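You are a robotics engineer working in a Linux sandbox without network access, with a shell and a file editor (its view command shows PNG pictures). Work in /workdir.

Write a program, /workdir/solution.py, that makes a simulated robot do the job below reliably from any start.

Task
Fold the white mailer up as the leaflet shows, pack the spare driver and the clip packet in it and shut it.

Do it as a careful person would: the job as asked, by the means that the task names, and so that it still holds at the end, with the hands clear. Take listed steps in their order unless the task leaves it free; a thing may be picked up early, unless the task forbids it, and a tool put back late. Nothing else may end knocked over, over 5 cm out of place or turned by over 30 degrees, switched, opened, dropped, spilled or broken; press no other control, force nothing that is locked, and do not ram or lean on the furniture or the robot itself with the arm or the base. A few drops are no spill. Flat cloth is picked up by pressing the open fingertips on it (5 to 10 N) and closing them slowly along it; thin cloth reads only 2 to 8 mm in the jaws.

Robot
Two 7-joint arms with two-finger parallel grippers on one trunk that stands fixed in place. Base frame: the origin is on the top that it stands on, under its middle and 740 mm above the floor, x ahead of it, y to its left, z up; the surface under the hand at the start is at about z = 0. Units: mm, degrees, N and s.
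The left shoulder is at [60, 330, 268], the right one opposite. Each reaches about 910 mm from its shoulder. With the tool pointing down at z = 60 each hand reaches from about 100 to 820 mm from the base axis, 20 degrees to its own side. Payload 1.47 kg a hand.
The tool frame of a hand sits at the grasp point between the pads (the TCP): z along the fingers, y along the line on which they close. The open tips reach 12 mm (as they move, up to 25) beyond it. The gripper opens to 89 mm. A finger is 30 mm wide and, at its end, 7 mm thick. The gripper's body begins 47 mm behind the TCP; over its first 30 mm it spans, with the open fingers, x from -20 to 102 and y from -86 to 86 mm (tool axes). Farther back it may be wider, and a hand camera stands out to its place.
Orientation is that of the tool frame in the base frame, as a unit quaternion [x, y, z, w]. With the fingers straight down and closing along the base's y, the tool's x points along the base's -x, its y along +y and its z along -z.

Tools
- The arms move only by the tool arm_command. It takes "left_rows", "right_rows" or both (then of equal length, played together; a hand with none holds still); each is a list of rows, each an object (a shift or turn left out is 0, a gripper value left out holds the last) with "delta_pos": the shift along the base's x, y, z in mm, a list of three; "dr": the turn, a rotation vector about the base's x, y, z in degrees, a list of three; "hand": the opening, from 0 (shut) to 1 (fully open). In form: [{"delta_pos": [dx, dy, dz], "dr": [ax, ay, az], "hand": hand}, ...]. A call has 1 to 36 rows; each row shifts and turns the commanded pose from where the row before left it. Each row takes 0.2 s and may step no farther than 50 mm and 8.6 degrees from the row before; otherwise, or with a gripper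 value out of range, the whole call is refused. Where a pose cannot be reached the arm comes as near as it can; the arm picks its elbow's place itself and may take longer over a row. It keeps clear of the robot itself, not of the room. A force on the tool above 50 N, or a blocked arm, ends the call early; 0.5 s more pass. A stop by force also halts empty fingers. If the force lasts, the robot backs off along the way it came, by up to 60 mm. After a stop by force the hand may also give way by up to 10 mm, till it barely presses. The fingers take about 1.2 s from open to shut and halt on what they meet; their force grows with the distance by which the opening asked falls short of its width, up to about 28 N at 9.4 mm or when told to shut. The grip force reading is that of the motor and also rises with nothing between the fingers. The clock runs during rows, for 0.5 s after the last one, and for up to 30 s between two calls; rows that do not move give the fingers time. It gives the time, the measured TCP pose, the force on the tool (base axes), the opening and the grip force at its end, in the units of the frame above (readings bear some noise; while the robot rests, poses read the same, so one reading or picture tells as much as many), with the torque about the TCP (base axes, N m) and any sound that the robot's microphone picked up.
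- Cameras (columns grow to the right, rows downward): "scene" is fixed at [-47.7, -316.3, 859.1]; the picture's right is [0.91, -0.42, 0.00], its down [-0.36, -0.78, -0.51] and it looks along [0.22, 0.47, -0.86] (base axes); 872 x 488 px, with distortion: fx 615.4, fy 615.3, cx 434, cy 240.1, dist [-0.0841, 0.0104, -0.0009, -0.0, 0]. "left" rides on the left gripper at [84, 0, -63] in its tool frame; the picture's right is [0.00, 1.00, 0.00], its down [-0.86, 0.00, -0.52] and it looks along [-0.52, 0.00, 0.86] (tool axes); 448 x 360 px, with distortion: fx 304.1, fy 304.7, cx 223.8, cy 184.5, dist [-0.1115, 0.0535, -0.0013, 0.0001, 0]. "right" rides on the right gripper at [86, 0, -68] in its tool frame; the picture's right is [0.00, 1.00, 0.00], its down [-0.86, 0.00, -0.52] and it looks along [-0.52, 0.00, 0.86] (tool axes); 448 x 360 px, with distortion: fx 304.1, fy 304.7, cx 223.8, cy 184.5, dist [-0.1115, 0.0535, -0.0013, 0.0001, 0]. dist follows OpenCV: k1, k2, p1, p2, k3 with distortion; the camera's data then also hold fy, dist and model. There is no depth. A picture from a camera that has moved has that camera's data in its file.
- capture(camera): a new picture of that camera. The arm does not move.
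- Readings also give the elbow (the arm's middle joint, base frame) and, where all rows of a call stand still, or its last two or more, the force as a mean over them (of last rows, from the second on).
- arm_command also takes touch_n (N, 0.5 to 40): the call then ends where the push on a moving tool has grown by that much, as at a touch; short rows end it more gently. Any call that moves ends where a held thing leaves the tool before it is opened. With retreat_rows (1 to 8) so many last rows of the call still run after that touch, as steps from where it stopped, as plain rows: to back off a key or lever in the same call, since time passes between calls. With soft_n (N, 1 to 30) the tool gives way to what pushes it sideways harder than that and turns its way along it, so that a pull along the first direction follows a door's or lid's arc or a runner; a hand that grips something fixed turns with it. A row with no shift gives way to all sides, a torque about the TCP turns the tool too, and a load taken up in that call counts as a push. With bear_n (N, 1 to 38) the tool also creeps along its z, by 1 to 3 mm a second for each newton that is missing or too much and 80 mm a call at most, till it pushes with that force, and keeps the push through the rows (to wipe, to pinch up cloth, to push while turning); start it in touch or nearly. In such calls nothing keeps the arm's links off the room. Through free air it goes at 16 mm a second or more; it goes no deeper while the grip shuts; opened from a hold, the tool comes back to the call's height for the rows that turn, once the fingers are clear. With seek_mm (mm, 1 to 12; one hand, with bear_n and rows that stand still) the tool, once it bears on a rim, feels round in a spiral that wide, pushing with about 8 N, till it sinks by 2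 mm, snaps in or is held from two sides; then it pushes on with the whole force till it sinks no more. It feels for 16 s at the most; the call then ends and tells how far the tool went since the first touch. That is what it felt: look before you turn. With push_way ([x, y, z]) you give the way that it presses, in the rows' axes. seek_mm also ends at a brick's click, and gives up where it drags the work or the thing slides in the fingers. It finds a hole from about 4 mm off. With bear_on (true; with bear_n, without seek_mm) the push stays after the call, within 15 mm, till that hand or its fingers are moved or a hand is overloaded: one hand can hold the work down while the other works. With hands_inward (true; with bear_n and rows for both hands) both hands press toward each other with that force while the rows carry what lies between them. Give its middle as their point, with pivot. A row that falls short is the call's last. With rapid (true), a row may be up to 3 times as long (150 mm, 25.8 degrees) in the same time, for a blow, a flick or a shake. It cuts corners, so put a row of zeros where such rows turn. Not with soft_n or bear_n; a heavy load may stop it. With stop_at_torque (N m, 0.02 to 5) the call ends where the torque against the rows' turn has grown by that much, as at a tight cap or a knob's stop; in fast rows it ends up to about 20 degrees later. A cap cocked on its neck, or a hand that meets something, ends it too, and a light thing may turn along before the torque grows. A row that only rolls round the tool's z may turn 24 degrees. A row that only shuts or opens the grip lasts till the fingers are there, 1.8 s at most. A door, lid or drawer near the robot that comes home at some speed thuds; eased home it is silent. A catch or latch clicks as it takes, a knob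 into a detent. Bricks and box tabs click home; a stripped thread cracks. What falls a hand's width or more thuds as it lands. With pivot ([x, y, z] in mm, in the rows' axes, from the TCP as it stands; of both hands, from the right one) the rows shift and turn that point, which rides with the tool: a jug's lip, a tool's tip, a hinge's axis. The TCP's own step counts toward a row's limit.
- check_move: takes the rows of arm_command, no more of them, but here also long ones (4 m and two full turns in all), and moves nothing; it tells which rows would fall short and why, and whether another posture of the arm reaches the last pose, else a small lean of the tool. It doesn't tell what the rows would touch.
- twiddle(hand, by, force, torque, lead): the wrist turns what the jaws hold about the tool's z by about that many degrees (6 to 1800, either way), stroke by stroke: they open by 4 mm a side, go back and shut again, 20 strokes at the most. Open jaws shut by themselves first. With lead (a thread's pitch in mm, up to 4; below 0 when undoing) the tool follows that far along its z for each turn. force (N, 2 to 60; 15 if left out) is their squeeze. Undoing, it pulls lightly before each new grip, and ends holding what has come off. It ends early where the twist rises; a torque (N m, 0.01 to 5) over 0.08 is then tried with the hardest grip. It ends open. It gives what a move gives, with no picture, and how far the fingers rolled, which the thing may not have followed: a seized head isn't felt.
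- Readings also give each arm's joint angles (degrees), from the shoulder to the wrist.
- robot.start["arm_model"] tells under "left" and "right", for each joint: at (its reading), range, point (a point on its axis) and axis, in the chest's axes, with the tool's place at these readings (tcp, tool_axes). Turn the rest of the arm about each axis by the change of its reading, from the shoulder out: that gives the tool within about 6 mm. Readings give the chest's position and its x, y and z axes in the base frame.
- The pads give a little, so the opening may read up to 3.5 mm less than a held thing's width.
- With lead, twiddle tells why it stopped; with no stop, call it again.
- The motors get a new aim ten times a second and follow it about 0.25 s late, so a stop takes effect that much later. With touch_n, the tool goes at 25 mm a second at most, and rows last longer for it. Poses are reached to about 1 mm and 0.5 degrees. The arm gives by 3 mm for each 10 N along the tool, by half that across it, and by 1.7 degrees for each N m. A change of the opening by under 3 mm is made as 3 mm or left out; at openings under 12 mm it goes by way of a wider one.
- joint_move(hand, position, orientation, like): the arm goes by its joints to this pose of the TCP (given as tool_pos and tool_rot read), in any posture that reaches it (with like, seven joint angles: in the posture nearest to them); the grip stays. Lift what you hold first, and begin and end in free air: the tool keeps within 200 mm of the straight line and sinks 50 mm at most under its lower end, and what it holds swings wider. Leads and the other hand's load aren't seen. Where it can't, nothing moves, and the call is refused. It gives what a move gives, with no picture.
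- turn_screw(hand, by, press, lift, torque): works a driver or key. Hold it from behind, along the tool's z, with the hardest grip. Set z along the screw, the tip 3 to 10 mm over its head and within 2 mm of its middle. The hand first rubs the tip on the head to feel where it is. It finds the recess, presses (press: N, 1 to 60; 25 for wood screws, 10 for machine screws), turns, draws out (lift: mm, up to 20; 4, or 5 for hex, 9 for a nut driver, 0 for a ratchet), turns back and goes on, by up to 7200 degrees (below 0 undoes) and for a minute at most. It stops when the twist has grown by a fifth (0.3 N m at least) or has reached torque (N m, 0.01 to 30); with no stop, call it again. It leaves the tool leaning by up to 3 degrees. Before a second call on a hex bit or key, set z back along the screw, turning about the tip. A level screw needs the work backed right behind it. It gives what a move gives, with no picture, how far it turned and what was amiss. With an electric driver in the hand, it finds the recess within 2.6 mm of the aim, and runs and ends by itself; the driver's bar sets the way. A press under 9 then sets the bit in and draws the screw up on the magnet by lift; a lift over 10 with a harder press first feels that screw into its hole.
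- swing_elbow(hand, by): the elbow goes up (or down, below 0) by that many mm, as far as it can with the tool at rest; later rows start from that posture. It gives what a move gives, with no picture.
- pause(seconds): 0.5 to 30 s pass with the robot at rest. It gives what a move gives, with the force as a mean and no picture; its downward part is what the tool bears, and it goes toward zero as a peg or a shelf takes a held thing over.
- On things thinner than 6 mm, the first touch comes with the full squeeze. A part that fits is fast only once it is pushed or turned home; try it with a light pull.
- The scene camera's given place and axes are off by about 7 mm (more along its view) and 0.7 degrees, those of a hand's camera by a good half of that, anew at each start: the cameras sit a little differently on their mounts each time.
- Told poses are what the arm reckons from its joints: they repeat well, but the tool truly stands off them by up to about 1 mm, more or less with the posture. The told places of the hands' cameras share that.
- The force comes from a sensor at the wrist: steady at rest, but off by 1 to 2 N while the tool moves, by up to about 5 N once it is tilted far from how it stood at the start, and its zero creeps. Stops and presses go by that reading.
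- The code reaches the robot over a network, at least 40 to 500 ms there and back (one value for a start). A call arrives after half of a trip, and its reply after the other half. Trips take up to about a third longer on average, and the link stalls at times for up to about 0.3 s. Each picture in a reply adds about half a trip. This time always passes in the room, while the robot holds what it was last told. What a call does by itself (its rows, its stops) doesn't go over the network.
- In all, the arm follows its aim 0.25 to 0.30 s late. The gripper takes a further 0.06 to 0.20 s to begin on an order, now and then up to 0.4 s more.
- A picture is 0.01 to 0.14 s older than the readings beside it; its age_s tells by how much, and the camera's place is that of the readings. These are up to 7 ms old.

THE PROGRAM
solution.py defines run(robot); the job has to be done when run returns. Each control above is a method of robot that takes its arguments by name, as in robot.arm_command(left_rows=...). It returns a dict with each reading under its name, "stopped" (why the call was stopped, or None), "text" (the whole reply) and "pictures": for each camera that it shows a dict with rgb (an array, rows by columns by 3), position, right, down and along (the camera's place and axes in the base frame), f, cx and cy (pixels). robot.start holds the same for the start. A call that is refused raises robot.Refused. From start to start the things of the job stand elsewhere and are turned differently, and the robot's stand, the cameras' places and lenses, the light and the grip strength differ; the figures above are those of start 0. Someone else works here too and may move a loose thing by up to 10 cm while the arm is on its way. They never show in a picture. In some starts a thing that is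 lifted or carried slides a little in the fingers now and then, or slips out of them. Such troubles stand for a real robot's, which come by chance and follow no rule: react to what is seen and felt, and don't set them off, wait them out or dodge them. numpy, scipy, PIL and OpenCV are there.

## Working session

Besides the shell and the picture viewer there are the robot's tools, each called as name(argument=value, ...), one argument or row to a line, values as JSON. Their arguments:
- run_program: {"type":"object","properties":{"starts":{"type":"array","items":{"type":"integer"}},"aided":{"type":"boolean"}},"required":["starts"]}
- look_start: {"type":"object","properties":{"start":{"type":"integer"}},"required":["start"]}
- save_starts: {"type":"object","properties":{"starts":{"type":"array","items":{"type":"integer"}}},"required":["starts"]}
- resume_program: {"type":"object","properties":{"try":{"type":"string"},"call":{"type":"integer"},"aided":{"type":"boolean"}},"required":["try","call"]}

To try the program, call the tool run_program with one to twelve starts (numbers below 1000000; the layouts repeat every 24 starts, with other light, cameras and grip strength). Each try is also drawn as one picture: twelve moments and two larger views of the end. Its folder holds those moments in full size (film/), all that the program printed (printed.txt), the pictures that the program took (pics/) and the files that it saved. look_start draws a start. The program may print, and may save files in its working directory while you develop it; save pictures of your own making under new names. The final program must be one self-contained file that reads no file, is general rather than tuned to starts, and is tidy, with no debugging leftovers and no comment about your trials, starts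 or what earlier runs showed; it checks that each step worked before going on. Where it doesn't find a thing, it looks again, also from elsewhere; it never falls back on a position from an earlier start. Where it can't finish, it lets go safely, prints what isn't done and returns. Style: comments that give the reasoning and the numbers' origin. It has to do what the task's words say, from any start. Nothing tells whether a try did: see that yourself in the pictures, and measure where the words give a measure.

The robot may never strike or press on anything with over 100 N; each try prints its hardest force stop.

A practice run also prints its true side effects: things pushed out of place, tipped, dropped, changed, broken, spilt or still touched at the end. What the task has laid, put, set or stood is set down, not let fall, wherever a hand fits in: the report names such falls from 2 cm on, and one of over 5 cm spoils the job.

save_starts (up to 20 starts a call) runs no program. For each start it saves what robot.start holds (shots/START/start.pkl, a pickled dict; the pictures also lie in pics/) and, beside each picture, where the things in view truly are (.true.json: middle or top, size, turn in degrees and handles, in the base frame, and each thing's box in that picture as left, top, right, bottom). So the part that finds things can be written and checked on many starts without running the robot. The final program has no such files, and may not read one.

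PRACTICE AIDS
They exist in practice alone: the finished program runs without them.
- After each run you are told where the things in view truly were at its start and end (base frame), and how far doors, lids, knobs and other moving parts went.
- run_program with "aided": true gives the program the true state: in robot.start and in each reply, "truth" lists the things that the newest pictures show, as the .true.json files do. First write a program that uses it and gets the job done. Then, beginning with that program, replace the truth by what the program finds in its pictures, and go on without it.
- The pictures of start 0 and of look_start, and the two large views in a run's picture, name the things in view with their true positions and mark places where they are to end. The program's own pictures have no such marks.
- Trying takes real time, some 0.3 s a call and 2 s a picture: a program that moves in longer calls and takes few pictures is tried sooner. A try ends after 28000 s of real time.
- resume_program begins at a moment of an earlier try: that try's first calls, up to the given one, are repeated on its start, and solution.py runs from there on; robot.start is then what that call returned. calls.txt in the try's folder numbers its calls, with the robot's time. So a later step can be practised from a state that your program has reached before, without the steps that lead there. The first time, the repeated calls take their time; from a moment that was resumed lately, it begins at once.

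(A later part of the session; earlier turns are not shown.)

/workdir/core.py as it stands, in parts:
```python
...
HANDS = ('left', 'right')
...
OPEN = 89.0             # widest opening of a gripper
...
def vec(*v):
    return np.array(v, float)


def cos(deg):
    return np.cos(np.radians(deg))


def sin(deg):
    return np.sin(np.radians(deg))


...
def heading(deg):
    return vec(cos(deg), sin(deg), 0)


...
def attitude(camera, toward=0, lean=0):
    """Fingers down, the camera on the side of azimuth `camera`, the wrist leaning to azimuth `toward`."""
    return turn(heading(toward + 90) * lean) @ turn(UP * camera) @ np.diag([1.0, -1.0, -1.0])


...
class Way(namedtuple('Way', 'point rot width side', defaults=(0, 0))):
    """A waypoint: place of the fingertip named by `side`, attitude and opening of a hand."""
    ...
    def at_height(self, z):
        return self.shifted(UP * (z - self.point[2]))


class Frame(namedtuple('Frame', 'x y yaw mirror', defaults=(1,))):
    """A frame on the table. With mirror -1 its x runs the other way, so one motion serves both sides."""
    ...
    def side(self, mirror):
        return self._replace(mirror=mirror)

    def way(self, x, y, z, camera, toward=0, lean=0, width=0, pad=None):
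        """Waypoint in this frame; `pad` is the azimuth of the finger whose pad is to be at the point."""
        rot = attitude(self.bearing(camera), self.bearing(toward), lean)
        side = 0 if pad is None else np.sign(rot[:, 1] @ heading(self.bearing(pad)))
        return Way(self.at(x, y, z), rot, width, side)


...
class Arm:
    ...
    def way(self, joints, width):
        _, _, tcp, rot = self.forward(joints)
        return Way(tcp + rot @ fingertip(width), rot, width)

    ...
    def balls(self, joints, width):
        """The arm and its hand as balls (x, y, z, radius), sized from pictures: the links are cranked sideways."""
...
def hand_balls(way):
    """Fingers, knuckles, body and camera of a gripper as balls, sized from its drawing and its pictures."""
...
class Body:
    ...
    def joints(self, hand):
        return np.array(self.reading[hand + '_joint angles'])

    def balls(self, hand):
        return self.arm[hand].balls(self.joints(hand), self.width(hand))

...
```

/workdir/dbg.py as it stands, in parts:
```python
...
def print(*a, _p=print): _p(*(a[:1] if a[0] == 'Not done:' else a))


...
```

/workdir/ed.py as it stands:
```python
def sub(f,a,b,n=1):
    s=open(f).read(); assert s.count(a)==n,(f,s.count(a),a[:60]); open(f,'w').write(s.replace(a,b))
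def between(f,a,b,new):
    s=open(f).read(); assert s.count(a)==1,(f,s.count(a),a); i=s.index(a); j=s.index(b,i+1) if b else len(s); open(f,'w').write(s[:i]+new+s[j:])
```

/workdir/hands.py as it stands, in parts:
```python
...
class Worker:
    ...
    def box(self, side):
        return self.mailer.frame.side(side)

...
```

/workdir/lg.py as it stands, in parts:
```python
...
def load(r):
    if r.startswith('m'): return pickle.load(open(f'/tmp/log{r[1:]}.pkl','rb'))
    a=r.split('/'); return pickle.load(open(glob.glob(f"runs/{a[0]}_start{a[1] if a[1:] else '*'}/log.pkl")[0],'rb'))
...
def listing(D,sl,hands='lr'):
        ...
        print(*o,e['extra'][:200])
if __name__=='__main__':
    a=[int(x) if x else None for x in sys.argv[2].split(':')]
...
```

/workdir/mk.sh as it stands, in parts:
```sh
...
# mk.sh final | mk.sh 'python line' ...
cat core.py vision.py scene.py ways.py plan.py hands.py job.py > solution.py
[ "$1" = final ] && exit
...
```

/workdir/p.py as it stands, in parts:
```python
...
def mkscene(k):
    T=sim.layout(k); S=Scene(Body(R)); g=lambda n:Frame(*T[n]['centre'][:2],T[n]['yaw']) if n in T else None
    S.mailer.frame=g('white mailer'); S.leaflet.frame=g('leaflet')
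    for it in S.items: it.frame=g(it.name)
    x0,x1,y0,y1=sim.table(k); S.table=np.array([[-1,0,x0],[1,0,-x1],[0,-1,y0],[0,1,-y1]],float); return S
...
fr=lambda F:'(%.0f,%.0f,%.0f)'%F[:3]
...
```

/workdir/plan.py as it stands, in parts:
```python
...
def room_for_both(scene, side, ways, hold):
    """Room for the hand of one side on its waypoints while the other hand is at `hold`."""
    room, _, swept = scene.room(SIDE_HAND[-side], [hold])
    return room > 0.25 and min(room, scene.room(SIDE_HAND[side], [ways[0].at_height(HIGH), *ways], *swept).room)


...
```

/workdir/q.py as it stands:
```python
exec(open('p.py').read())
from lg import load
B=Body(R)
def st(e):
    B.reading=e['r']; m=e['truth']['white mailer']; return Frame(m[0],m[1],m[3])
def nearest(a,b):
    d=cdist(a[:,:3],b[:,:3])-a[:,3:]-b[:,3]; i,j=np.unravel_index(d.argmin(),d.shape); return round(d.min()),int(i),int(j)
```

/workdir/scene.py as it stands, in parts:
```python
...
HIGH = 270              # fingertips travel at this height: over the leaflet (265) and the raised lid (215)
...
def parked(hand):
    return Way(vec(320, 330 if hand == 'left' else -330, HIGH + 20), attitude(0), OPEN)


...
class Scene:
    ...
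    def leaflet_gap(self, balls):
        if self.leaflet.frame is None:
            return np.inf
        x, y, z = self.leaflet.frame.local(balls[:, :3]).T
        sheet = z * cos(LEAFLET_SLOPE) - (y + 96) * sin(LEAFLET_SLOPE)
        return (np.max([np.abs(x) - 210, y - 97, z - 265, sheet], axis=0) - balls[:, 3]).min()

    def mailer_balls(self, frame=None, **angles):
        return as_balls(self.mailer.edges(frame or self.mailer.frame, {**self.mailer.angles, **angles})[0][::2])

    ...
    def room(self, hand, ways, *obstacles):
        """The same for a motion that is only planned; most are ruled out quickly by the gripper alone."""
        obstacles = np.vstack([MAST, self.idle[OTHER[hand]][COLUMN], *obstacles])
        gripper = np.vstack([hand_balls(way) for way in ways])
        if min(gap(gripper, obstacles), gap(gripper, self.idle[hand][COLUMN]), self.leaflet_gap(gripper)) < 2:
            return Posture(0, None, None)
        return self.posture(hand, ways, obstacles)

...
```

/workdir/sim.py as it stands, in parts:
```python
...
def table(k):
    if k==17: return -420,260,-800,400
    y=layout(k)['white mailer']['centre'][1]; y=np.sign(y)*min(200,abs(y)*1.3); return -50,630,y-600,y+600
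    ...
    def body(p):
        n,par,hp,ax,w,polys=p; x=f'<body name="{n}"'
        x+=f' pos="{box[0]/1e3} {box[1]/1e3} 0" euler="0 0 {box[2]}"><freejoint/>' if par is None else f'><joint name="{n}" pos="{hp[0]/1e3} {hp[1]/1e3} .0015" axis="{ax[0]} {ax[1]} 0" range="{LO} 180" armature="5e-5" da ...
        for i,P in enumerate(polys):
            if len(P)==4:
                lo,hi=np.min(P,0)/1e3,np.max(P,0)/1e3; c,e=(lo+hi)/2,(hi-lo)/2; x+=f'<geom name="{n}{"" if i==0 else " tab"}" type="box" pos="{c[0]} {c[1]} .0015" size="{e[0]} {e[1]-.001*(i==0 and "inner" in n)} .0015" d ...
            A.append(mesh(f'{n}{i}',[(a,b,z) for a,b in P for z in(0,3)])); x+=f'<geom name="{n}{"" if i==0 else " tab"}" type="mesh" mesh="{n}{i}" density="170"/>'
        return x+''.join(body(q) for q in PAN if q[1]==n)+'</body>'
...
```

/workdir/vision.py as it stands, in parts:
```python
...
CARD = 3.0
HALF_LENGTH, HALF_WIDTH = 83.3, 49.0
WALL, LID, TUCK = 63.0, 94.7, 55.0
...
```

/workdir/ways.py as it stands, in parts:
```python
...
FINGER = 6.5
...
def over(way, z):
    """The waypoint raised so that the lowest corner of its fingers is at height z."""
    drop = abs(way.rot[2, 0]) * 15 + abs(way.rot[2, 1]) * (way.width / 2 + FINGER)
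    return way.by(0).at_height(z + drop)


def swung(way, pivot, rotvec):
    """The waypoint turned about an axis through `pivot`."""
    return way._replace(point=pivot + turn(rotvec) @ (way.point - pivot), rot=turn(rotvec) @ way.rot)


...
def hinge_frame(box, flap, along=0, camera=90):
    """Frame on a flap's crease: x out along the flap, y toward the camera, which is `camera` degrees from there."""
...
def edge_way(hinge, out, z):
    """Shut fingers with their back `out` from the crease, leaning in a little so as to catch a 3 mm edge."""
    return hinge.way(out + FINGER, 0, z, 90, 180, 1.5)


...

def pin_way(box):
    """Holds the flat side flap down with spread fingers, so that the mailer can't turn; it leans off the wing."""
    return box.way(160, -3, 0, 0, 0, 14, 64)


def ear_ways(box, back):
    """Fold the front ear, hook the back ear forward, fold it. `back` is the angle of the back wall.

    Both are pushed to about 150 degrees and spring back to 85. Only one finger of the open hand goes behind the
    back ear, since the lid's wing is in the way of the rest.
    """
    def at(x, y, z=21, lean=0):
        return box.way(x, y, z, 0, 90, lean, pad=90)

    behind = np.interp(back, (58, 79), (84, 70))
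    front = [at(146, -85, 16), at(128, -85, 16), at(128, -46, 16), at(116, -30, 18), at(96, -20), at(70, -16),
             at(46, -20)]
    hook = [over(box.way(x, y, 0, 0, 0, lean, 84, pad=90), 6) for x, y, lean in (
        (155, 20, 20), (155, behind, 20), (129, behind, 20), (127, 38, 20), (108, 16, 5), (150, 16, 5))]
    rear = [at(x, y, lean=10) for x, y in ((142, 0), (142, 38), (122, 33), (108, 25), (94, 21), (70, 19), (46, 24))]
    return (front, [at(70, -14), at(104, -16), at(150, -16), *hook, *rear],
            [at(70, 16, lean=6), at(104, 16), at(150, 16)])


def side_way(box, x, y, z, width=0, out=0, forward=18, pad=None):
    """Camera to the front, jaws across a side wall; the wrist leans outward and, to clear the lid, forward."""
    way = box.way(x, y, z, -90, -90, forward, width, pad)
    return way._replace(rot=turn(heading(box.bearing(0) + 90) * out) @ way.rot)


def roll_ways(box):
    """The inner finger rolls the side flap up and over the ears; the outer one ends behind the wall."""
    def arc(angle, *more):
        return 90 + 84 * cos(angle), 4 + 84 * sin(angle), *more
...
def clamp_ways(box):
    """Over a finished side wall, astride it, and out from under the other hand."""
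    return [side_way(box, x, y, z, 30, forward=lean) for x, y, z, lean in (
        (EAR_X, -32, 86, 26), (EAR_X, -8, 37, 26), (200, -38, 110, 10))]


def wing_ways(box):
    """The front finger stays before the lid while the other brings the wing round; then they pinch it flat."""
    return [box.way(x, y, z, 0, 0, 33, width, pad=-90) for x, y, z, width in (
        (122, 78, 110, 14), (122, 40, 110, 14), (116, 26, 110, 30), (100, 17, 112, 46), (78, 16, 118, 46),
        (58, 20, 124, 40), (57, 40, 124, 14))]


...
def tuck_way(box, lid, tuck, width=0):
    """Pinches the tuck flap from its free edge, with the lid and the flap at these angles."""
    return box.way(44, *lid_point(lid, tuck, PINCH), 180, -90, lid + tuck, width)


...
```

```bash
cd /workdir && cat runs/040_start35/printed.txt | cut -c1-200; python3 lg.py 040/35 128:200 | cut -c1-170
```

```text
0 #25 48s (109 -110 -95) plan [305   0 -90] [155.   0. -90.] 1 1
1 #125 218s (149 0 -90) tf=50
2 #163 288s (303 2 -89) bw=78 tf=5
3 #209 359s (319 4 -85) bw=72 fw=68
4 #222 399s (319 4 -85) bw=60 fw=55 rbe=87 rfe=83
5 #247 453s (361 -79 -95) bw=65 fw=63 rbe=114 rfe=150
Could not fold in the other ears: an ear stands at only 1 degrees.
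Not done:
end #252 463s (355 -71 -97) rbe=87 rfe=89 631
128 picture
129 fold_back/hold R(67 -13 13)f(0 0 0)w0 
130 R(67 -12 4)f(2 -1 5)w0 
131 hold/push R(67 -12 4)f(6 -4 18)w0 
132 hold/press R(67 -12 4)f(3 -2 19)w0 
133 R(67 -12 4)f(4 0 21)w0 
134 R(67 -12 4)f(2 0 20)w0 
135 hover/grip R(67 -12 4)f(2 0 20)w0 
136 swing/swing R(67 -12 4)f(2 0 20)w0 
137 fold_back/take_flap L(-29 224 21)f(0 0 1)w58 R(67 -12 4)f(2 0 20)w0 
138 L(-29 206 28)f(1 2 2)w20 R(67 -12 4)f(2 0 20)w0 tf=82 
139 pinch/grip L(-29 207 29)f(0 3 1)w3 R(67 -12 4)f(2 0 20)w0 tf=90 
140 fold_back L(-27 54 189)f(3 1 -6)w3 R(67 -13 5)f(0 -1 20)w0 wm=148 2 3 -89 1 tf=1 l=5 bw=83 
141 fold_back/wait L(-27 54 189)f(3 1 -6)w3 R(67 -13 5)f(0 -1 20)w0 
142 fold_back L(-29 134 163)f(2 -3 -5)w3 R(67 -12 4)f(0 0 17)w0 tf=31 l=3 bw=56 
143 L(-29 135 165)f(0 0 1)w3 R(131 -14 160)f(0 0 1)w0 wm=150 1 4 -90 2 bw=53 
144 L(-29 138 164)f(0 0 1)w3 R(131 -168 160)f(0 0 0)w0 wm=304 1 5 -90 2 tf=33 bw=52 
145 hover/rise L(-29 138 164)f(1 0 1)w3 
146 swing/swing L(-29 138 164)f(0 0 0)w3 
147 hover/grip L(-29 138 164)f(0 0 1)w3 
148 picture
149 pin/hold L(-29 138 164)f(0 0 0)w3 R(160 -3 14)f(0 0 0)w64 
150 L(-29 138 164)f(0 0 0)w3 R(161 -2 7)f(2 -1 6)w64 wm=304 1 6 -90 0 bw=54 row=-3 riw=2 
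151 hold/push L(-29 138 164)f(1 0 0)w3 R(160 -1 6)f(2 -3 23)w67 
152 hold/press L(-29 138 164)f(1 0 0)w3 R(160 -1 6)f(2 -4 30)w67 
153 L(-29 138 164)f(1 0 0)w3 R(160 -1 6)f(-1 -3 29)w66 
154 L(-29 138 164)f(1 0 0)w3 R(160 -2 6)f(1 -2 30)w67 
155 fold_back L(-30 -36 169)f(3 3 -1)w3 R(160 -2 6)f(1 -4 32)w67 tf=-24 bw=119 row=-6 rwt=2 
156 L(-31 -84 132)f(5 6 -2)w3 R(160 -4 5)f(1 -4 31)w67 wm=303 1 9 -89 0 tf=-35 l=8 bw=137 rbe=-2 row=-7 riw=4 
157 fold_back/wait L(-31 -83 132)f(4 5 -1)w3 R(160 -3 5)f(1 -4 32)w67 rbe=-4 
158 fold_back L(-28 77 188)f(1 0 0)w3 R(161 -4 5)f(0 -4 32)w67 wm=303 2 6 -89 0 tf=9 l=2 bw=78 lbe=-1 rbe=-1 row=-3 riw=2 
159 fold_back/grip L(-28 78 192)f(1 0 1)w59 R(161 -4 5)f(1 -4 31)w67 wm=303 2 2 -89 0 tf=5 row=0 rwt=-1 
160 hover/rise R(161 -4 5)f(1 -4 31)w67 
161 swing/swing R(161 -4 6)f(1 -3 31)w67 
162 hover/grip R(161 -4 5)f(1 -4 31)w67 
163 picture
164 hover/rise R(162 -4 72)f(0 0 0)w62 riw=1 stopped in row 3 (right hand): the held thing left the tool; the commanded pose is now the measured one
165 
166 swing/swing 
167 hover/grip 
168 
169 swing/swing 
170 picture
171 fold_front/hold L(29 6 15)f(0 0 0)w0 l=0 bw=72 
172 L(29 5 7)f(-1 -1 4)w0 
173 hold/push L(29 6 6)f(-5 -5 20)w0 
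174 hold/press L(29 6 6)f(-2 0 21)w0 
175 L(29 6 6)f(-3 1 26)w0 
176 L(29 6 6)f(-2 3 26)w0 
177 hover/grip L(29 6 6)f(-2 3 26)w0 
178 swing/swing L(29 6 6)f(-2 3 26)w0 
179 fold_front/pry L(29 6 6)f(-1 3 26)w0 R(31 -127 10)f(1 0 0)w0 
180 L(29 6 6)f(-2 3 26)w0 R(30 -127 1)f(1 0 0)w0 
181 pry/push L(29 6 6)f(-2 3 26)w0 R(31 -127 0)f(1 0 0)w0 
182 L(29 6 6)f(-1 3 26)w0 R(30 -127 0)f(1 0 2)w0 
183 L(29 6 6)f(-2 3 26)w0 R(30 -127 0)f(0 -2 5)w0 
184 fold_front/pry L(29 6 6)f(-2 3 26)w0 R(31 -119 1)f(1 -1 0)w0 
185 pry/push L(29 5 6)f(-2 3 26)w0 R(31 -118 1)f(1 -4 1)w0 
186 L(29 6 6)f(-2 3 26)w0 R(31 -118 0)f(1 -7 1)w0 
187 pry/press L(29 6 6)f(-1 3 26)w0 R(31 -117 0)f(0 -11 1)w0 
188 L(28 6 6)f(-1 3 26)w0 R(31 -117 0)f(1 -12 3)w0 wm=303 0 2 -90 0 
189 L(28 6 6)f(-1 3 26)w0 R(31 -117 0)f(0 -13 1)w0 
190 fold_front/pry L(29 5 6)f(-1 4 26)w0 R(29 -87 53)f(6 -10 10)w0 fw=59 
191 L(29 5 6)f(-1 4 25)w0 R(28 -126 68)f(1 0 0)w0 fw=26 
192 hover/rise R(32 -122 68)f(1 0 0)w0 wm=301 2 2 -90 0 
193 swing/swing R(32 -123 68)f(1 0 0)w0 
194 hover/grip R(32 -122 68)f(1 0 0)w0 
195 picture
196 pin/hold L(-160 -2 14)f(1 1 1)w64 R(32 -123 68)f(1 0 0)w0 
197 L(-160 -3 6)f(-1 -2 7)w65 R(32 -123 68)f(1 0 0)w0 
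198 hold/push L(-160 -2 6)f(0 -5 26)w68 R(32 -122 68)f(0 0 0)w0 
199 hold/press L(-160 -2 6)f(-1 -5 31)w67 R(32 -122 68)f(1 0 0)w0 
200 L(-160 -3 6)f(-1 -3 30)w67 R(32 -122 68)f(1 0 0)w0 
```

```bash
cd /workdir && python3 lg.py 040/35 200:248 | cut -c1-190; sed -n 113,200p old/ops_proven.py | cut -c1-220
```

```text
200 hold/press L(-160 -3 6)f(-1 -3 30)w67 R(32 -122 68)f(1 0 0)w0 
201 L(-160 -4 6)f(1 -2 29)w66 R(32 -122 68)f(1 0 0)w0 
202 fold_front L(-159 -6 6)f(1 0 25)w66 R(26 -81 41)f(0 -4 2)w0 wm=319 4 2 -85 0 fw=74 
203 L(-159 -6 5)f(0 0 25)w66 R(29 -44 30)f(0 -2 3)w0 fw=119 
204 fold_front/wait L(-159 -6 5)f(0 0 25)w66 R(29 -43 30)f(0 -2 3)w0 
205 fold_front L(-159 -6 5)f(0 0 25)w66 R(25 -105 81)f(1 0 0)w0 fw=68 
206 hover/rise L(-159 -6 5)f(0 0 25)w66 
207 swing/swing L(-159 -6 5)f(0 0 25)w66 
208 hover/grip L(-159 -6 5)f(0 0 25)w66 
209 picture
210 L(-159 -6 5)f(0 0 25)w66 
211 swing/swing L(-159 -6 5)f(0 1 25)w66 
212 fold_ears/travel L(-159 -6 5)f(0 0 25)w66 R(146 -85 16)f(1 0 0)w0 
213 fold_ears L(-159 -6 5)f(0 0 25)w66 R(46 -20 21)f(0 1 1)w0 fw=62 rfe=145 
214 fold_ears/wait L(-159 -6 5)f(0 0 25)w66 R(46 -20 21)f(1 0 1)w0 
215 fold_ears L(-159 -5 5)f(0 0 25)w66 R(150 -22 8)f(0 0 0)w76 rbe=29 rfe=83 
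216 L(-159 -6 5)f(0 0 24)w66 R(46 24 21)f(2 -1 1)w0 rlw=-1 bw=62 rbe=153 fw=54 
217 fold_ears/wait L(-159 -6 5)f(0 0 25)w66 R(46 24 21)f(1 -1 1)w0 
218 fold_ears L(-159 -6 5)f(0 0 24)w66 R(150 15 21)f(1 0 0)w0 rbe=87 
219 hover/rise L(-159 -6 5)f(0 0 24)w66 bw=60 
220 swing/swing L(-159 -6 5)f(0 0 24)w66 
221 hover/grip L(-159 -6 5)f(0 0 25)w66 
222 picture
223 L(-159 -6 5)f(0 0 24)w66 
224 swing/swing L(-159 -6 5)f(0 1 25)w66 
225 picture
226 pin/hold L(-159 -6 5)f(0 0 24)w66 R(159 -3 15)f(1 0 0)w64 
227 L(-159 -6 5)f(0 1 24)w66 R(160 -3 7)f(1 -3 6)w64 
228 hold/push L(-159 -6 5)f(0 1 24)w66 R(160 -2 6)f(-1 -7 24)w66 
229 hold/press L(-159 -6 5)f(0 1 24)w66 R(160 -2 6)f(1 -4 27)w66 
230 L(-159 -6 5)f(0 1 24)w66 R(160 -3 6)f(1 -4 29)w66 
231 L(-159 -6 5)f(0 1 24)w66 R(160 -3 6)f(1 -3 31)w67 
232 hover/rise L(-161 -12 72)f(1 0 1)w64 R(160 -3 6)f(2 -2 7)w63 stopped in row 3 (left hand): the held thing left the tool; the commanded pose is now the measured one
233 R(160 -3 5)f(1 -4 35)w68 l=513 -87 133 -91 0 
234 hover/grip R(160 -3 5)f(1 -5 34)w68 
235 swing/swing R(160 -3 5)f(1 -4 34)w68 
236 fold_ears/travel L(-146 -85 16)f(1 0 1)w0 R(160 -3 5)f(1 -5 34)w68 
237 fold_ears L(-134 -75 20)f(0 0 1)w0 R(98 -30 -5)f(2 -1 5)w66 wm=362 -61 2 -94 0 bw=66 lbe=2 lfe=6 fw=64 stopped in row 12 (right hand): the held thing left the tool; the commanded pose is
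238 L(-134 -76 20)f(-15 -3 8)w0 R(78 -30 -5)f(13 3 7)w67 wm=361 -84 2 -94 0 rbe=113 rfe=151 
239 fold_ears/wait L(-134 -76 20)f(-15 -2 7)w0 R(78 -30 -5)f(13 2 6)w67 
240 fold_ears L(-209 -99 8)f(0 0 1)w84 R(79 -29 -5)f(2 1 5)w66 wm=361 -80 2 -95 0 lfe=1 
241 L(-129 -34 21)f(0 0 1)w0 R(79 -28 -5)f(2 0 5)w66 
242 fold_ears/wait L(-129 -34 21)f(0 0 1)w0 R(80 -28 -5)f(2 0 5)w66 
243 fold_ears L(-229 -60 21)f(1 0 1)w0 R(79 -28 -5)f(2 1 5)w66 
244 hover/rise R(79 -28 -5)f(2 1 5)w66 
245 swing/swing R(79 -28 -5)f(2 0 5)w66 
246 hover/grip R(79 -28 -5)f(2 0 5)w66 
247 picture
248 let_go/rise wm=355 -71 2 -97 0 rbe=87 rfe=89 
def pin_side(b, box):
    hold(b, SIDE_HAND[box.mirror], box.way(170, -5, 0, 0, 90, 0, 60), 30)


def crease_back(b, box, flat):
    hand = SIDE_HAND[-box.mirror]
    def arc(a):
        hinge = flat.point - UP * 28 + (WALL + LID) * (heading(box.bearing(90)) * (cos(a) - 1) + UP * sin(a))
        lean = turn(heading(box.yaw) * max(0, a - 104) * 0.5)
        return flat._replace(point=hinge + lean @ UP * 28 - heading(box.bearing(90)) * max(0, a - 90) * 0.1, rot=lean @ flat.rot)
    b.go(hand, *map(arc, range(64, 121, 8)), speed=120)
    for a in (128, 136, 141):
        b.go(hand, arc(a)); show(b, a)
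    b.wait(20); show(b, 'held', draw={})
    b.go(hand, *map(arc, range(136, 79, -8)), speed=120); show(b, 'returned')
    b.grip(hand, 60); b.go(hand, b.aim[hand].at_height(HIGH)); show(b, 'opened')


def park(b, hand):
    rise(b, hand)
    b.swing(hand, Way(b.arm[hand].shoulder * vec(0, 1, 0) + vec(320, 0, HIGH + 20), attitude(0), b.aim[hand].width))


def pry_front(b, box):
    hand, helper = SIDE_HAND[-box.mirror], SIDE_HAND[box.mirror]
    hinge = hinge_frame(box, -32, -HALF_WIDTH, -90, 180)
    park(b, hand)
    hold(b, helper, box.way(-30, 6, 0, 5, 30, 16), 28, heading(box.bearing(-90)) * 6)
    show(b, 'hold', draw={})
    hinge = pry(b, hand, hinge, WALL)
    show(b, 'let go', draw={})


def crease_front(b, box):
    hand = SIDE_HAND[-box.mirror]
    at = lambda y, z: box.way(-32, y, z, 180)
    b.go(hand, at(-128, 80), at(-128, 10), at(-118, 14), at(-100, 28), at(-60, 40), speed=90)
    sweep = [at(-HALF_WIDTH - 42 * cos(a) - 7, 3 + 42 * sin(a)) for a in range(90, 143, 13)]
    b.go(hand, *sweep, speed=60)
    b.wait(5)
    show(b, 'pressed', draw={})
    b.go(hand, *sweep[::-1], at(-85, 42), at(-85, 80), speed=60)
    show(b, 'released')


def fold_ears(b, box):
    hand = SIDE_HAND[box.mirror]
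    pin_side(b, box.side(-box.mirror))
    at = lambda x, y, z=21, lean=0, width=0: box.way(x, y, z, 0, 90, lean, width, pad=90)
    front = [at(160, -92, 16), at(128, -92, 16), at(128, -46, 16), at(116, -30, 18), at(96, -20), at(70, -16), at(46, -20)]
    hook = [over(box.way(x, y, 0, 0, 0, lean, 84, pad=90), 6)
            for x, y, lean in ((155, 20, 20), (155, 80, 20), (129, 80, 20), (127, 38, 20), (108, 16, 5), (150, 16, 5))]
    back = [at(x, y, 21, 10) for x, y in ((142, 0), (142, 38), (122, 33), (108, 25), (94, 21), (70, 19), (46, 24))]
    travel(b, hand, *front, *hook, *back)
    b.go(hand, *front, speed=70); show(b, 'front ear', draw={}, cap=['scene']); b.wait(3)
    b.go(hand, at(70, -14), at(104, -16), at(150, -16), speed=70); show(b, 'released')
    b.go(hand, *hook, speed=70); show(b, 'back ear', draw=dict(az=20))
    b.go(hand, *back, speed=70); show(b, 'more', draw={}, cap=['scene']); b.wait(3)
    b.go(hand, at(70, 16, 21, 6), at(104, 16), at(150, 16), speed=70)
    show(b, 'ears', cap=['scene', hand], draw={})


def swung(way, pivot, rotvec):
    """The waypoint turned about an axis through `pivot`."""
    return way._replace(point=pivot + turn(rotvec) @ (way.point - pivot), rot=turn(rotvec) @ way.rot)


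def draw_wall(b, box, s):
    hand = SIDE_HAND[box.mirror]
    at = lambda y, z, lean, width=30: box.way(EAR_X + 0.5, y, z, -90, -90, lean, width)
    way = at(s * 32, 29, 0 if s > 0 else 27)
    if s > 0: travel(b, hand, way.at_height(85), at(0, 10, 27))
    b.go(hand, way, speed=80); b.grip(hand, 0)
    b.go(hand, *[swung(b.aim[hand], box.at(0, s * HALF_WIDTH, CARD / 2), heading(box.yaw) * s * a) for a in (9, 18, 27)], speed=40); show(b, 'drawn'); b.wait(1)
    b.grip(hand, 30); show(b, 'open')


def stand_walls(b, box):
    hand = SIDE_HAND[box.mirror]
    b.go(hand, box.way(EAR_X + 0.5, 1, 27, -90, -90, 8, 30)); free = b.force(hand); b.grip(hand, 0); show(b, 'both', draw=dict(az=200))
    goal = b.measured(hand).point[2] - 11.8
    for i in range(14):
        left = b.measured(hand).point[2] - goal
        if left < 0.7: break
        cross = (b.force(hand) - free) * vec(1, 1, 0) / 8
        b.go(hand, b.aim[hand].shifted(cross - UP * min(3, left * 0.6)), speed=30); show(b, i, hands=[hand])
    b.press(hand, -UP * 5, free); show(b, 'stand', draw=dict(az=200))
```

```bash
cd /workdir && python3 - <<'E'
from lg import *
D=load('040/25')
idx=[e['n'] for e in D['log'] if 'pry' in e['where']]
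print(idx)
listing(D,slice(idx[-14]-1,idx[-1]+1))
D=load('040/35'); print(D['log'][30]['truth']['leaflet'],D['log'][231]['truth']['leaflet'],D['log'][-1]['truth']['leaflet'])
E
```

```text
[57, 58, 59, 60, 61, 62, 63, 64, 65, 66, 67, 68, 69, 70]
57 draw_blank/pry L(0 278 11)f(0 0 0)w0 R(-18 131 10)f(1 -5 23)w0 
58 L(0 278 1)f(0 0 0)w0 R(-18 131 10)f(1 -5 23)w0 
59 pry/push L(0 278 0)f(0 0 0)w0 R(-18 131 10)f(1 -5 23)w0 
60 L(0 278 0)f(0 0 2)w0 R(-18 131 10)f(1 -5 23)w0 
61 L(0 278 0)f(-2 -1 5)w0 R(-18 131 10)f(1 -5 23)w0 
62 draw_blank/pry L(1 270 2)f(0 1 2)w0 R(-18 131 10)f(1 -5 23)w0 
63 pry/push L(1 268 3)f(0 2 3)w0 R(-18 131 10)f(1 -5 23)w0 
64 L(1 266 3)f(0 2 3)w0 R(-18 131 10)f(1 -5 23)w0 
65 L(1 265 3)f(0 2 4)w0 R(-18 131 10)f(1 -5 23)w0 
66 L(1 264 3)f(1 2 4)w0 R(-18 131 10)f(1 -5 23)w0 
67 L(2 262 3)f(0 2 3)w0 R(-18 131 10)f(1 -5 23)w0 
68 L(2 261 3)f(0 2 3)w0 R(-18 131 10)f(1 -5 23)w0 
69 L(2 259 3)f(0 2 3)w0 R(-18 132 10)f(1 -5 23)w0 
70 L(2 257 3)f(0 2 3)w0 R(-18 132 10)f(1 -5 23)w0 
71 let_go/grip L(2 256 2)f(1 1 3)w16 R(-18 132 10)f(1 -5 23)w0 
(505.0, -90.0, 133.0, -92.0, 0) (505.0, -90.0, 133.0, -92.0, 0) (514.0, -87.0, 133.0, -92.0, 0)
```

```bash
cd /workdir && python3 - <<'E'
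from lg import *
D=load('040/35')
print([(e['n'],int(e['truth']['leaflet'][0])) for e in D['log'] if 'leaflet' in e['fresh'] and e['n']>120])
E
ls runs/040_start35/ runs/040_start35/pics | head -30; ls runs/040_start35/pics | wc -l; sed -n 230,236p runs/040_start35/calls.txt | cut -c1-200
```

```text
[(121, 505), (122, 505), (123, 505), (124, 505), (125, 505), (126, 505), (144, 505), (145, 505), (146, 505), (147, 505), (148, 505), (149, 505), (150, 505), (151, 505), (152, 505), (153, 505), (154, 505), (160, 505), (161, 505), (162, 505), (163, 505), (164, 505), (169, 505), (170, 505), (233, 513), (234, 513), (235, 513), (244, 514), (245, 514), (246, 514), (247, 514), (248, 514), (249, 514), (250, 514), (251, 514), (252, 514)]
runs/040_start35/:
calls.txt
film
film.png
log.pkl
pics
printed.txt
solution.py

runs/040_start35/pics:
000_left.json
000_left.png
000_right.json
000_right.png
000_scene.json
000_scene.png
003_left.json
003_left.png
006_right.json
006_right.png
008_right.json
008_right.png
011_right.json
011_right.png
013_right.json
013_right.png
016_right.json
016_right.png
020_left.json
020_left.png
66
230 409.1 s arm_command
231 410.0 s arm_command
232 411.6 s arm_command
233 413.3 s arm_command
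234 415.2 s arm_command
235 416.8 s joint_move
236 418.9 s arm_command
```

```bash
cd /workdir && export OMP_NUM_THREADS=1 OPENBLAS_NUM_THREADS=1 && python3 - <<'E'
exec(open('q.py').read())
D=load('040/35'); S=mkscene(11); print(S.leaflet.frame)
for e in D['log'][200:236]:
    if 'left_tool_pos' in e['r']:
        F=st(e); print(e['n'],[round(S.leaflet_gap(B.balls(h))) for h in HANDS],end='; ')
F=Frame(319,4,-85)
print()
for ws in ear_ways(F,72): print([round(S.leaflet_gap(hand_balls(w))) for w in ws])
for k in range(24):
    S=mkscene(k); print(k,fr(S.leaflet.frame) if S.leaflet.frame else None,fr(S.mailer.frame),sim.table(k),end=' | ')
E
```

```text
Frame(x=505.0, y=-90.0, yaw=-92.0, mirror=1)
201 [68, 210]; 202 [66, 157]; 203 [66, 120]; 204 [66, 119]; 205 [66, 199]; 206 [66, 210]; 207 [66, 210]; 208 [66, 205]; 210 [66, 210]; 211 [66, 210]; 212 [67, 132]; 213 [66, 93]; 214 [66, 93]; 215 [66, 47]; 216 [66, 47]; 217 [66, 47]; 218 [66, 54]; 219 [66, 201]; 220 [66, 210]; 221 [66, 183]; 223 [66, 188]; 224 [66, 187]; 226 [67, 37]; 227 [67, 32]; 228 [66, 30]; 229 [66, 31]; 230 [66, 31]; 231 [66, 31]; 232 [110, 33]; 233 [227, 31]; 234 [229, 31]; 235 [229, 31]; 236 [161, 31]; 
[132, 134, 103, 92, 88, 87, 93]
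[86, 84, 80, 42, -2, 1, 30, 49, 45, 57, 26, 32, 40, 45, 49, 47]
[56, 58, 54]
0 (486,128,-81) (70,152,-85) (-50, 630, np.float64(-402.4), np.float64(797.6)) | 1 (499,-290,-94) (65,-166,-73) (-50, 630, np.float64(-800.0), np.float64(400.0)) | 2 (511,124,-85) (63,157,-96) (-50, 630, np.float64(-400.0), np.float64(800.0)) | 3 (493,-214,-91) (50,-172,-76) (-50, 630, np.float64(-800.0), np.float64(400.0)) | 4 (493,230,-84) (140,155,-116) (-50, 630, np.float64(-400.0), np.float64(800.0)) | 5 (527,215,-93) (173,56,-52) (-50, 630, np.float64(-527.2), np.float64(672.8)) | 6 (518,154,-83) (93,169,-77) (-50, 630, np.float64(-400.0), np.float64(800.0)) | 7 (478,-207,-104) (99,-165,-111) (-50, 630, np.float64(-800.0), np.float64(400.0)) | 8 (509,-15,-89) (110,-186,-27) (-50, 630, np.float64(-800.0), np.float64(400.0)) | 9 (481,115,-83) (102,154,-122) (-50, 630, np.float64(-400.0), np.float64(800.0)) | 10 (524,220,-85) (74,161,-146) (-50, 630, np.float64(-400.0), np.float64(800.0)) | 11 (505,-90,-92) (109,-110,-95) (-50, 630, np.float64(-743.0), np.float64(457.0)) | 12 (488,310,-75) (83,175,-114) (-50, 630, np.float64(-400.0), np.float64(800.0)) | 13 (524,-144,-93) (137,-154,-102) (-50, 630, np.float64(-800.0), np.float64(400.0)) | 14 (412,272,-77) (3,166,-112) (-50, 630, np.float64(-400.0), np.float64(800.0)) | 15 (516,185,-96) (140,175,-57) (-50, 630, np.float64(-400.0), np.float64(800.0)) | 16 (545,-7,-90) (177,-19,-71) (-50, 630, np.float64(-624.7), np.float64(575.3)) | 17 None (122,-175,127) (-420, 260, -800, 400) | 18 (425,259,-92) (21,174,-107) (-50, 630, np.float64(-400.0), np.float64(800.0)) | 19 (507,162,-81) (74,164,-90) (-50, 630, np.float64(-400.0), np.float64(800.0)) | 20 (495,-171,-92) (52,-164,-118) (-50, 630, np.float64(-800.0), np.float64(400.0)) | 21 (503,222,-83) (136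,177,-37) (-50, 630, np.float64(-400.0), np.float64(800.0)) | 22 (521,241,-96) (95,155,-104) (-50, 630, np.float64(-400.0), np.float64(800.0)) | 23 (501,-257,-92) (114,-165,-89) (-50, 630, np.float64(-800.0), np.float64(400.0)) | 
```

```bash
cd /workdir && cp -r *.py old/ 2>/dev/null; mkdir -p old/v1 && cp core.py vision.py scene.py ways.py plan.py hands.py job.py old/v1/ && python3 - <<'E'
from ed import *
sub('scene.py',"return Way(vec(320, 330 if hand == 'left' else -330, HIGH + 20), attitude(0), OPEN)","return Way(vec(290, 530 if hand == 'left' else -530, HIGH + 50), attitude(0), OPEN)")
between('ways.py','def pin_way(box):','def ear_ways','''def pin_way(box):
    """Holds the flat side flap down with the fingers apart, so that the mailer can't turn about them."""
    return box.way(150, -3, 0, 0, width=40)


def far_pin_way(box):
    """The same with shut fingers, and so far out that the wing of the lid passes."""
    return box.way(168, -3, 0, 0, 0, 10)


def front_wall_ways(box):
    """Raise the front wall with the back of a finger, and push it over.

    The finger rises a little faster than the wall's edge: else friction would jam the edge on it.
    """
    def at(out, z):
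        return box.way(-20, -HALF_WIDTH - out - FINGER - CARD / 2, z, 180)

    rise = [at(WALL * cos(a), WALL * sin(a) - overlap) for a, overlap in (
        (18, 15), (30, 13), (42, 11), (54, 10), (70, 9), (90, 9))]
    return [at(WALL + 8, 80), at(WALL + 8, 5), *rise], [at(50 * cos(a), CARD + 50 * sin(a)) for a in range(90, 143, 13)]


def front_grip_ways(box):
    """Over the front wall, astride it even if it leans out by 40 degrees, and on it, holding it at 80."""
    def at(y, z, width):
        return box.way(52, y - HALF_WIDTH, z, 0, 0, 18, width, pad=90)

    crease = box.at(0, -HALF_WIDTH, CARD / 2)
    return [swung(at(*place), crease, heading(box.yaw) * 10) for place in ((12, 80, 58), (12, 33, 58), (5, 33, 10))]


''')
E
export OMP_NUM_THREADS=1 OPENBLAS_NUM_THREADS=1; cat > /tmp/ex.py <<'E'
exec(open('p.py').read())
def rooms(S,box):
    other=box.side(-box.mirror); ears=ear_ways(box,66); pry = edge_way(hinge_frame(box, ('inner', 1), camera=-90), 73, 0)
    front,clamp=front_grip_ways(other)[-1],clamp_ways(other)[1]
    M=[([*ears[0][::2], *ears[1][3::2]], front), ([pry, *roll_ways(box)[4::3]], clamp),(wing_ways(box)[::3], clamp), ([tuck_way(box, 0, 0), tuck_way(box, -25, 78)], clamp),(front_grip_ways(box)[1:],front),(front_grip_ways(box)[1:],pin_way(other))]
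    return [round(float(room_for_both(S,box.mirror,w,h)),2) for w,h in M]+[round(S.leaflet_gap(S.mailer_balls(box.side(1),back=56)))]
if __name__=='__main__' and sys.argv[1:]==['a']:
  for k in (16,11,0,9,7):
    S=mkscene(k)
    for x in (285,295,305,325):
        print(k,x,*[rooms(S,Frame(x,0,-90,s)) for s in (1,-1)])
E
python3 /tmp/ex.py a
```

```text
16 285 [0.36, 0.59, 0.9, 0.9, 0.32, 0.32, 93] [0.36, 0.59, 0.9, 0.9, 0.32, 0.32, 93]
16 295 [0.44, 0.69, 0.88, 0.88, 0.34, 0.34, 85] [0.44, 0.69, 0.88, 0.88, 0.33, 0.33, 85]
16 305 [0.41, 0.7, 0.86, 0.86, 0.39, 0.39, 77] [0.41, 0.7, 0.86, 0.86, 0.39, 0.39, 77]
16 325 [0.36, 0.68, 0.9, 0.9, 0.31, 0.31, 60] [0.36, 0.68, 0.9, 0.9, 0.31, 0.31, 60]
11 285 [0.36, 0.59, 0.9, 0.9, 0.32, 0.32, 59] [0.36, 0.59, 0.9, 0.9, 0.32, 0.32, 59]
11 295 [0.44, 0.69, 0.88, 0.88, 0.34, 0.34, 51] [0.44, 0.69, 0.88, 0.88, 0.33, 0.33, 51]
11 305 [0.41, 0.7, 0.86, 0.86, 0.39, 0.39, 43] [0.41, 0.7, 0.86, 0.86, 0.39, 0.39, 43]
11 325 [0.12, 0.68, 0.9, 0.9, 0.31, 0.31, 27] [0.36, 0.68, 0.9, 0.9, 0.31, 0.31, 27]
0 285 [0.36, 0.59, 0.9, 0.9, 0.32, 0.32, 39] [0.36, 0.59, 0.9, 0.9, 0.32, 0.32, 39]
0 295 [0.44, 0.69, 0.88, 0.88, 0.34, 0.34, 31] [0.38, 0.69, 0.88, 0.88, 0.33, 0.33, 31]
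0 305 [0.41, 0.7, 0.86, 0.86, 0.39, 0.39, 23] [0.0, 0.7, 0.86, 0.86, 0.39, 0.39, 23]
0 325 [0.36, 0.68, 0.9, 0.9, 0.31, 0.31, 7] [0.0, 0.68, 0.9, 0.9, 0.31, 0.31, 7]
9 285 [0.36, 0.59, 0.9, 0.9, 0.32, 0.32, 37] [0.36, 0.59, 0.9, 0.9, 0.32, 0.32, 37]
9 295 [0.44, 0.69, 0.88, 0.88, 0.34, 0.34, 29] [0.2, 0.69, 0.88, 0.88, 0.33, 0.33, 29]
9 305 [0.41, 0.7, 0.86, 0.86, 0.39, 0.39, 20] [0.0, 0.7, 0.86, 0.86, 0.39, 0.39, 20]
9 325 [0.36, 0.68, 0.9, 0.9, 0.31, 0.31, 4] [0.0, 0.68, 0.9, 0.9, 0.31, 0.31, 4]
7 285 [0.36, 0.59, 0.9, 0.9, 0.32, 0.32, 41] [0.36, 0.59, 0.9, 0.9, 0.32, 0.32, 41]
7 295 [0.44, 0.69, 0.88, 0.88, 0.34, 0.34, 33] [0.44, 0.69, 0.88, 0.88, 0.33, 0.33, 33]
7 305 [0.39, 0.7, 0.86, 0.86, 0.39, 0.39, 25] [0.41, 0.7, 0.86, 0.86, 0.39, 0.39, 25]
7 325 [0.0, 0.68, 0.9, 0.9, 0.31, 0.31, 10] [0.36, 0.68, 0.9, 0.9, 0.31, 0.31, 10]
```

```bash
cd /workdir && export OMP_NUM_THREADS=1 OPENBLAS_NUM_THREADS=1; python3 - <<'E'
exec(open('/tmp/ex.py').read())
S=mkscene(16)
for x in (290,305,340):
  box=Frame(x,0,-90,1); other=box.side(-1)
  for lean,xx in((18,52),(10,52),(0,52),(26,50)):
    w=swung(other.way(xx,-44,33,0,0,lean,10,pad=90),other.at(0,-49,1.5),heading(other.yaw)*10)
    P=S.room('left',[w]); print(x,lean,round(P.room,2),P.joints.round(),end=' ')
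    ears=ear_ways(box,66); ws=[*ears[0][::2], *ears[1][3::2]]
    Q=S.room('right',[ws[0].at_height(HIGH),*ws],*P.swept)
    print(round(Q.room,2),min(nearest(b,P.swept[0]) for b in Q.swept) if Q.swept else None, round(S.room('right',[ws[0].at_height(HIGH),*ws]).room,2))
E
```

```text
290 18 0.42 [ 65. -12. -16. 175. -20.  -3. 158.] Traceback (most recent call last):
  File "<stdin>", line 10, in <module>
  File "<stdin>", line 10, in <genexpr>
NameError: name 'nearest' is not defined
```

```bash
cd /workdir && export OMP_NUM_THREADS=1 OPENBLAS_NUM_THREADS=1; sed -i "s/exec(open('p.py').read())/exec(open('q.py').read())/" /tmp/ex.py; python3 - <<'E'
exec(open('/tmp/ex.py').read())
S=mkscene(16); print(S.body.arm['left'].limits.T)
for x in (290,305,340):
  box=Frame(x,0,-90,1); other=box.side(-1)
  for lean,xx,fw in((18,52,10),(18,52,0),(10,52,0),(26,50,10),(34,48,10)):
    w=swung(other.way(xx,-44,33,0,0,lean,10,pad=90),other.at(0,-49,1.5),heading(other.yaw)*fw)
    P=S.room('left',[w]); print(x,lean,fw,round(P.room,2),P.joints.round(),end=' ')
    ears=ear_ways(box,66); ws=[*ears[0][::2], *ears[1][3::2]]
    Q=S.room('right',[ws[0].at_height(HIGH),*ws],*P.swept)
    print(round(Q.room,2),min(nearest(b,P.swept[0]) for b in Q.swept) if Q.swept else None, round(S.room('right',[ws[0].at_height(HIGH),*ws]).room,2))
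E
```

```text
[[-175. -116. -175.   -3. -175.  -95. -175.]
 [ 175.  118.  175.  181.  175.  178.  175.]]
290 18 10 0.42 [ 65. -12. -16. 175. -20.  -3. 158.] 0.42 (40, 48, 47) 0.42
290 18 0 0.76 [ 30. -12.  30. 165.  59.  17.  96.] 0.42 (23, 48, 47) 0.42
290 10 0 1.0 [ 61. -10.  -5. 164.  15.  18. 131.] 0.27 (8, 48, 47) 0.42
290 26 10 0.17 [ 86.  -9. -43. 178. -23. -17. 152.] 0.42 (52, 48, 47) 0.42
290 34 10 0.02 [ 136.  -13. -100.  181.  -21.  -31.  140.] 0.42 (65, 48, 47) 0.42
305 18 10 0.41 [ 70. -11. -22. 173. -17.  -3. 153.] 0.53 (40, 48, 47) 0.53
305 18 0 0.79 [ 25. -11.  33. 163.  57.  18.  94.] 0.53 (23, 48, 47) 0.53
305 10 0 1.0 [ 58.  -9.  -5. 162.  16.  19. 128.] 0.35 (8, 48, 47) 0.53
305 26 10 0.28 [115. -17. -61. 177.  23. -16. 116.] 0.53 (52, 48, 47) 0.53
305 34 10 0.12 [133. -17. -98. 179. -16. -28. 133.] 0.53 (65, 48, 47) 0.53
340 18 10 0.33 [ 90.  -9. -49. 169. -24.  -2. 152.] 0.8 (40, 48, 47) 0.8
340 18 0 0.84 [ 12.  -6.  39. 159.  53.  19.  92.] 0.8 (23, 48, 47) 0.8
340 10 0 1.0 [ 53.  -4.  -4. 158.  18.  20. 122.] 0.51 (8, 48, 47) 0.8
340 26 10 0.42 [123. -19. -73. 171.  32. -14. 102.] 0.8 (52, 48, 47) 0.8
340 34 10 0.65 [ 41.  -6.  11. 160. 118.  17.  24.] 0.8 (65, 48, 47) 0.8
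```

```bash
cd /workdir && grep -n -i "pad\|finger\|knuckle" sim.py | cut -c1-260 | head -20; cat t.py
```

```text
33:        fing+=f'<body gravcomp="1"><joint name="{h}y{s}" type="slide" axis="0 {s} 0" range="0 .06" solreflimit=".004 1" stiffness="6000" damping="60"/><joint name="{h}z{s}" type="slide" axis="0 0 1" stiffness="30000" damping="150"/>'+g('pad',15,0,2,.1,40).r
84:        t=fingertip(max(wm,0))[2]/1e3
85:        for g in(1,-1): s.m.geom(f'{h}.knuckle{g}').pos[1:]=g*(.0345-max(wm,0)*.085e-3),-.0635+.0244-t
150:                p,Q,w=s.cmd[h]; q=s.arm[h].solve(Way(p+Q@fingertip(0),Q),s.q[h])
184:        t=' '.join(f'{n}:{f:.0f}' if f>2 else f'{n}:{f:.1f}' for n,f in sorted(s.touch.items()) if f>.5 and not ('.pad' in n and f>15))+''.join(f' !{n}={v:.0f}' for n,v in s.warn.items()); s.touch={}; s.warn={}; return t
import sys,sim,traceback
for f in 'core vision scene ways plan hands job dbg'.split(): exec(compile(open(f+'.py').read(),f+'.py','exec'))
SETUP=dict(k=int(sys.argv[1])); LOGFILE=f'/tmp/log{sys.argv[1]}.pkl'
for l in sys.argv[2:]: exec(l)
_exp=Job.expect
def expect(self,what,c,least):
    if c=='back':
        for n,v in(('back wall',80),('tuck flap',5)): S.rest[S.hn.index(n)]=v; S.d.qpos[S.hq[S.hn.index(n)]]=np.radians(v); S.br[S.hn.index(n)]=v
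        S.run(1); self.mailer.angles[c]=79
    _exp(self,what,c,least)
Job.expect=expect
S=sim.Sim(**SETUP)
try: run(S)
finally: S.save()
```

```bash
cd /workdir && sed -n 28,36p sim.py | cut -c1-700; grep -n "def __init__\|def draw\|def save" sim.py | cut -c1-250; sed -n '/def __init__/,+12p' sim.py | cut -c1-250
```

```text
    y=layout(k)['white mailer']['centre'][1]; y=np.sign(y)*min(200,abs(y)*1.3); return -50,630,y-600,y+600
def hand_xml(h):
    fing=''
    for s in(1,-1):
        g=lambda n,x,y0,y1,s0,s1:f'<geom name="{h}.{n}{s}" type="box" size="{x/1e3} {(y1-y0)/2e3} {(s1-s0)/2e3}" pos="0 {s*(y0+y1)/2e3} {-(s0+s1)/2e3}" mass=".03" contype="{2 if h=="left" else 4}" conaffinity="{5 if h=="left" else 3}"/>'
        fing+=f'<body gravcomp="1"><joint name="{h}y{s}" type="slide" axis="0 {s} 0" range="0 .06" solreflimit=".004 1" stiffness="6000" damping="60"/><joint name="{h}z{s}" type="slide" axis="0 0 1" stiffness="30000" damping="150"/>'+g('pad',15,0,2,.1,40).replace('mass','friction=".7" mass')+g('finger',16,1,6.5,0,41)+g('rib',8,6.5,12.5,8.5,41)+f'<geom name="{h}.slant{s}" type="mesh" mesh="slant{s}" mass=".02" contype="{2 if h=="left" else 4}" conaffinity="{5 if h=="left" else 3}"/>'+g('knuckle',6,20,49,55,72)+g('link',15,6,16,42,72)+'</body>'
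    c=f'contype="{2 if h=="left" else 4}" conaffinity="{5 if h=="left" else 3}" mass="0"'
    return f'''<body name="{h}" gravcomp="1"><inertial pos="0 0 0" mass="1" diaginertia=".005 .005 .005"/>'''+''.join(f'<joint name="{h}{i}" type="slide" axis="{a}" stiffness="2800" damping="100"/>' for i,a in enumerate(('1 0 0','0 1 0','0 0 1')))+f'''<joint name="{h}r" type="ball" stiffness="60" damping="1.1"/>
<geom name="{h}.body" type="mesh" mesh="body" {c}/><geom name="{h}.wrist" type="mesh" mesh="wrist" {c}/><geom name="{h}.camera" type="box" size=".015 .021 .015" pos=".093 0 -.082" euler="0 -31 0" {c}/><geom name="{h}.bracket" type="box" size=".04 .015 .003" pos=".068 0 -.114" euler="0 -31 0" {c}/><geom name="{h}.block" type="box" size=".015 .014 .021" pos="-.043 0 -.109" {c}/>{fing}</body>'''
58:    def __init__(s,k=0,box=None,angles={},items=None,hands={}):
185:    def draw(s,tag,az=-50,el=25,size=370,span=330,at=(0,0,70)):
202:    def save(s):
    def __init__(s,k=0,box=None,angles={},items=None,hands={}):
        s.start=pickle.load(open(f'shots/{k}/start.pkl','rb')); T=s.T=layout(k); g=lambda n,d:(*T[n]['centre'][:2],T[n]['yaw']) if n in T else d
        s.tab=table(k); s.heard=0
        s.leaf=Frame(*g('leaflet',(-310,-200,90)))
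        s.items={'spare driver':(g('spare driver',(250,500,0)),(74,36,22)),'clip packet':(g('clip packet',(250,-500,0)),(62,42,17))}
        for n,p in zip(list(s.items),items or []): s.items[n]=(p,s.items[n][1])
        s.m=m=mujoco.MjModel.from_xml_string(build(box or g('white mailer',0),s.items)); s.d=d=mujoco.MjData(m)
        s.arm={h:Arm(s.start['arm_model'][h],np.array(s.start['chest position'])) for h in HANDS}
        s.q={h:np.array(s.start[h+'_joint angles']) for h in HANDS}
        s.cmd={h:[np.array(s.start[h+'_tool_pos']),Rotation.from_quat(s.start[h+'_tool_rot']).as_matrix(),89.] for h in HANDS}; s.wm={h:89. for h in HANDS}
        for h,p in hands.items():
            w=Way(vec(*p[:3]),attitude(p[3]),89.); s.q[h]=next(s.arm[h].postures([w]))[1][0]; s.cmd[h]=[w.tcp,w.rot,89.]
        s.hn=[p[0] for p in PAN[1:]]; s.hj=np.array([m.joint(n).id for n in s.hn]); s.hq=m.jnt_qposadr[s.hj]; s.hd=m.jnt_dofadr[s.hj]; s.hw=np.array([p[4] for p in PAN[1:]])
```

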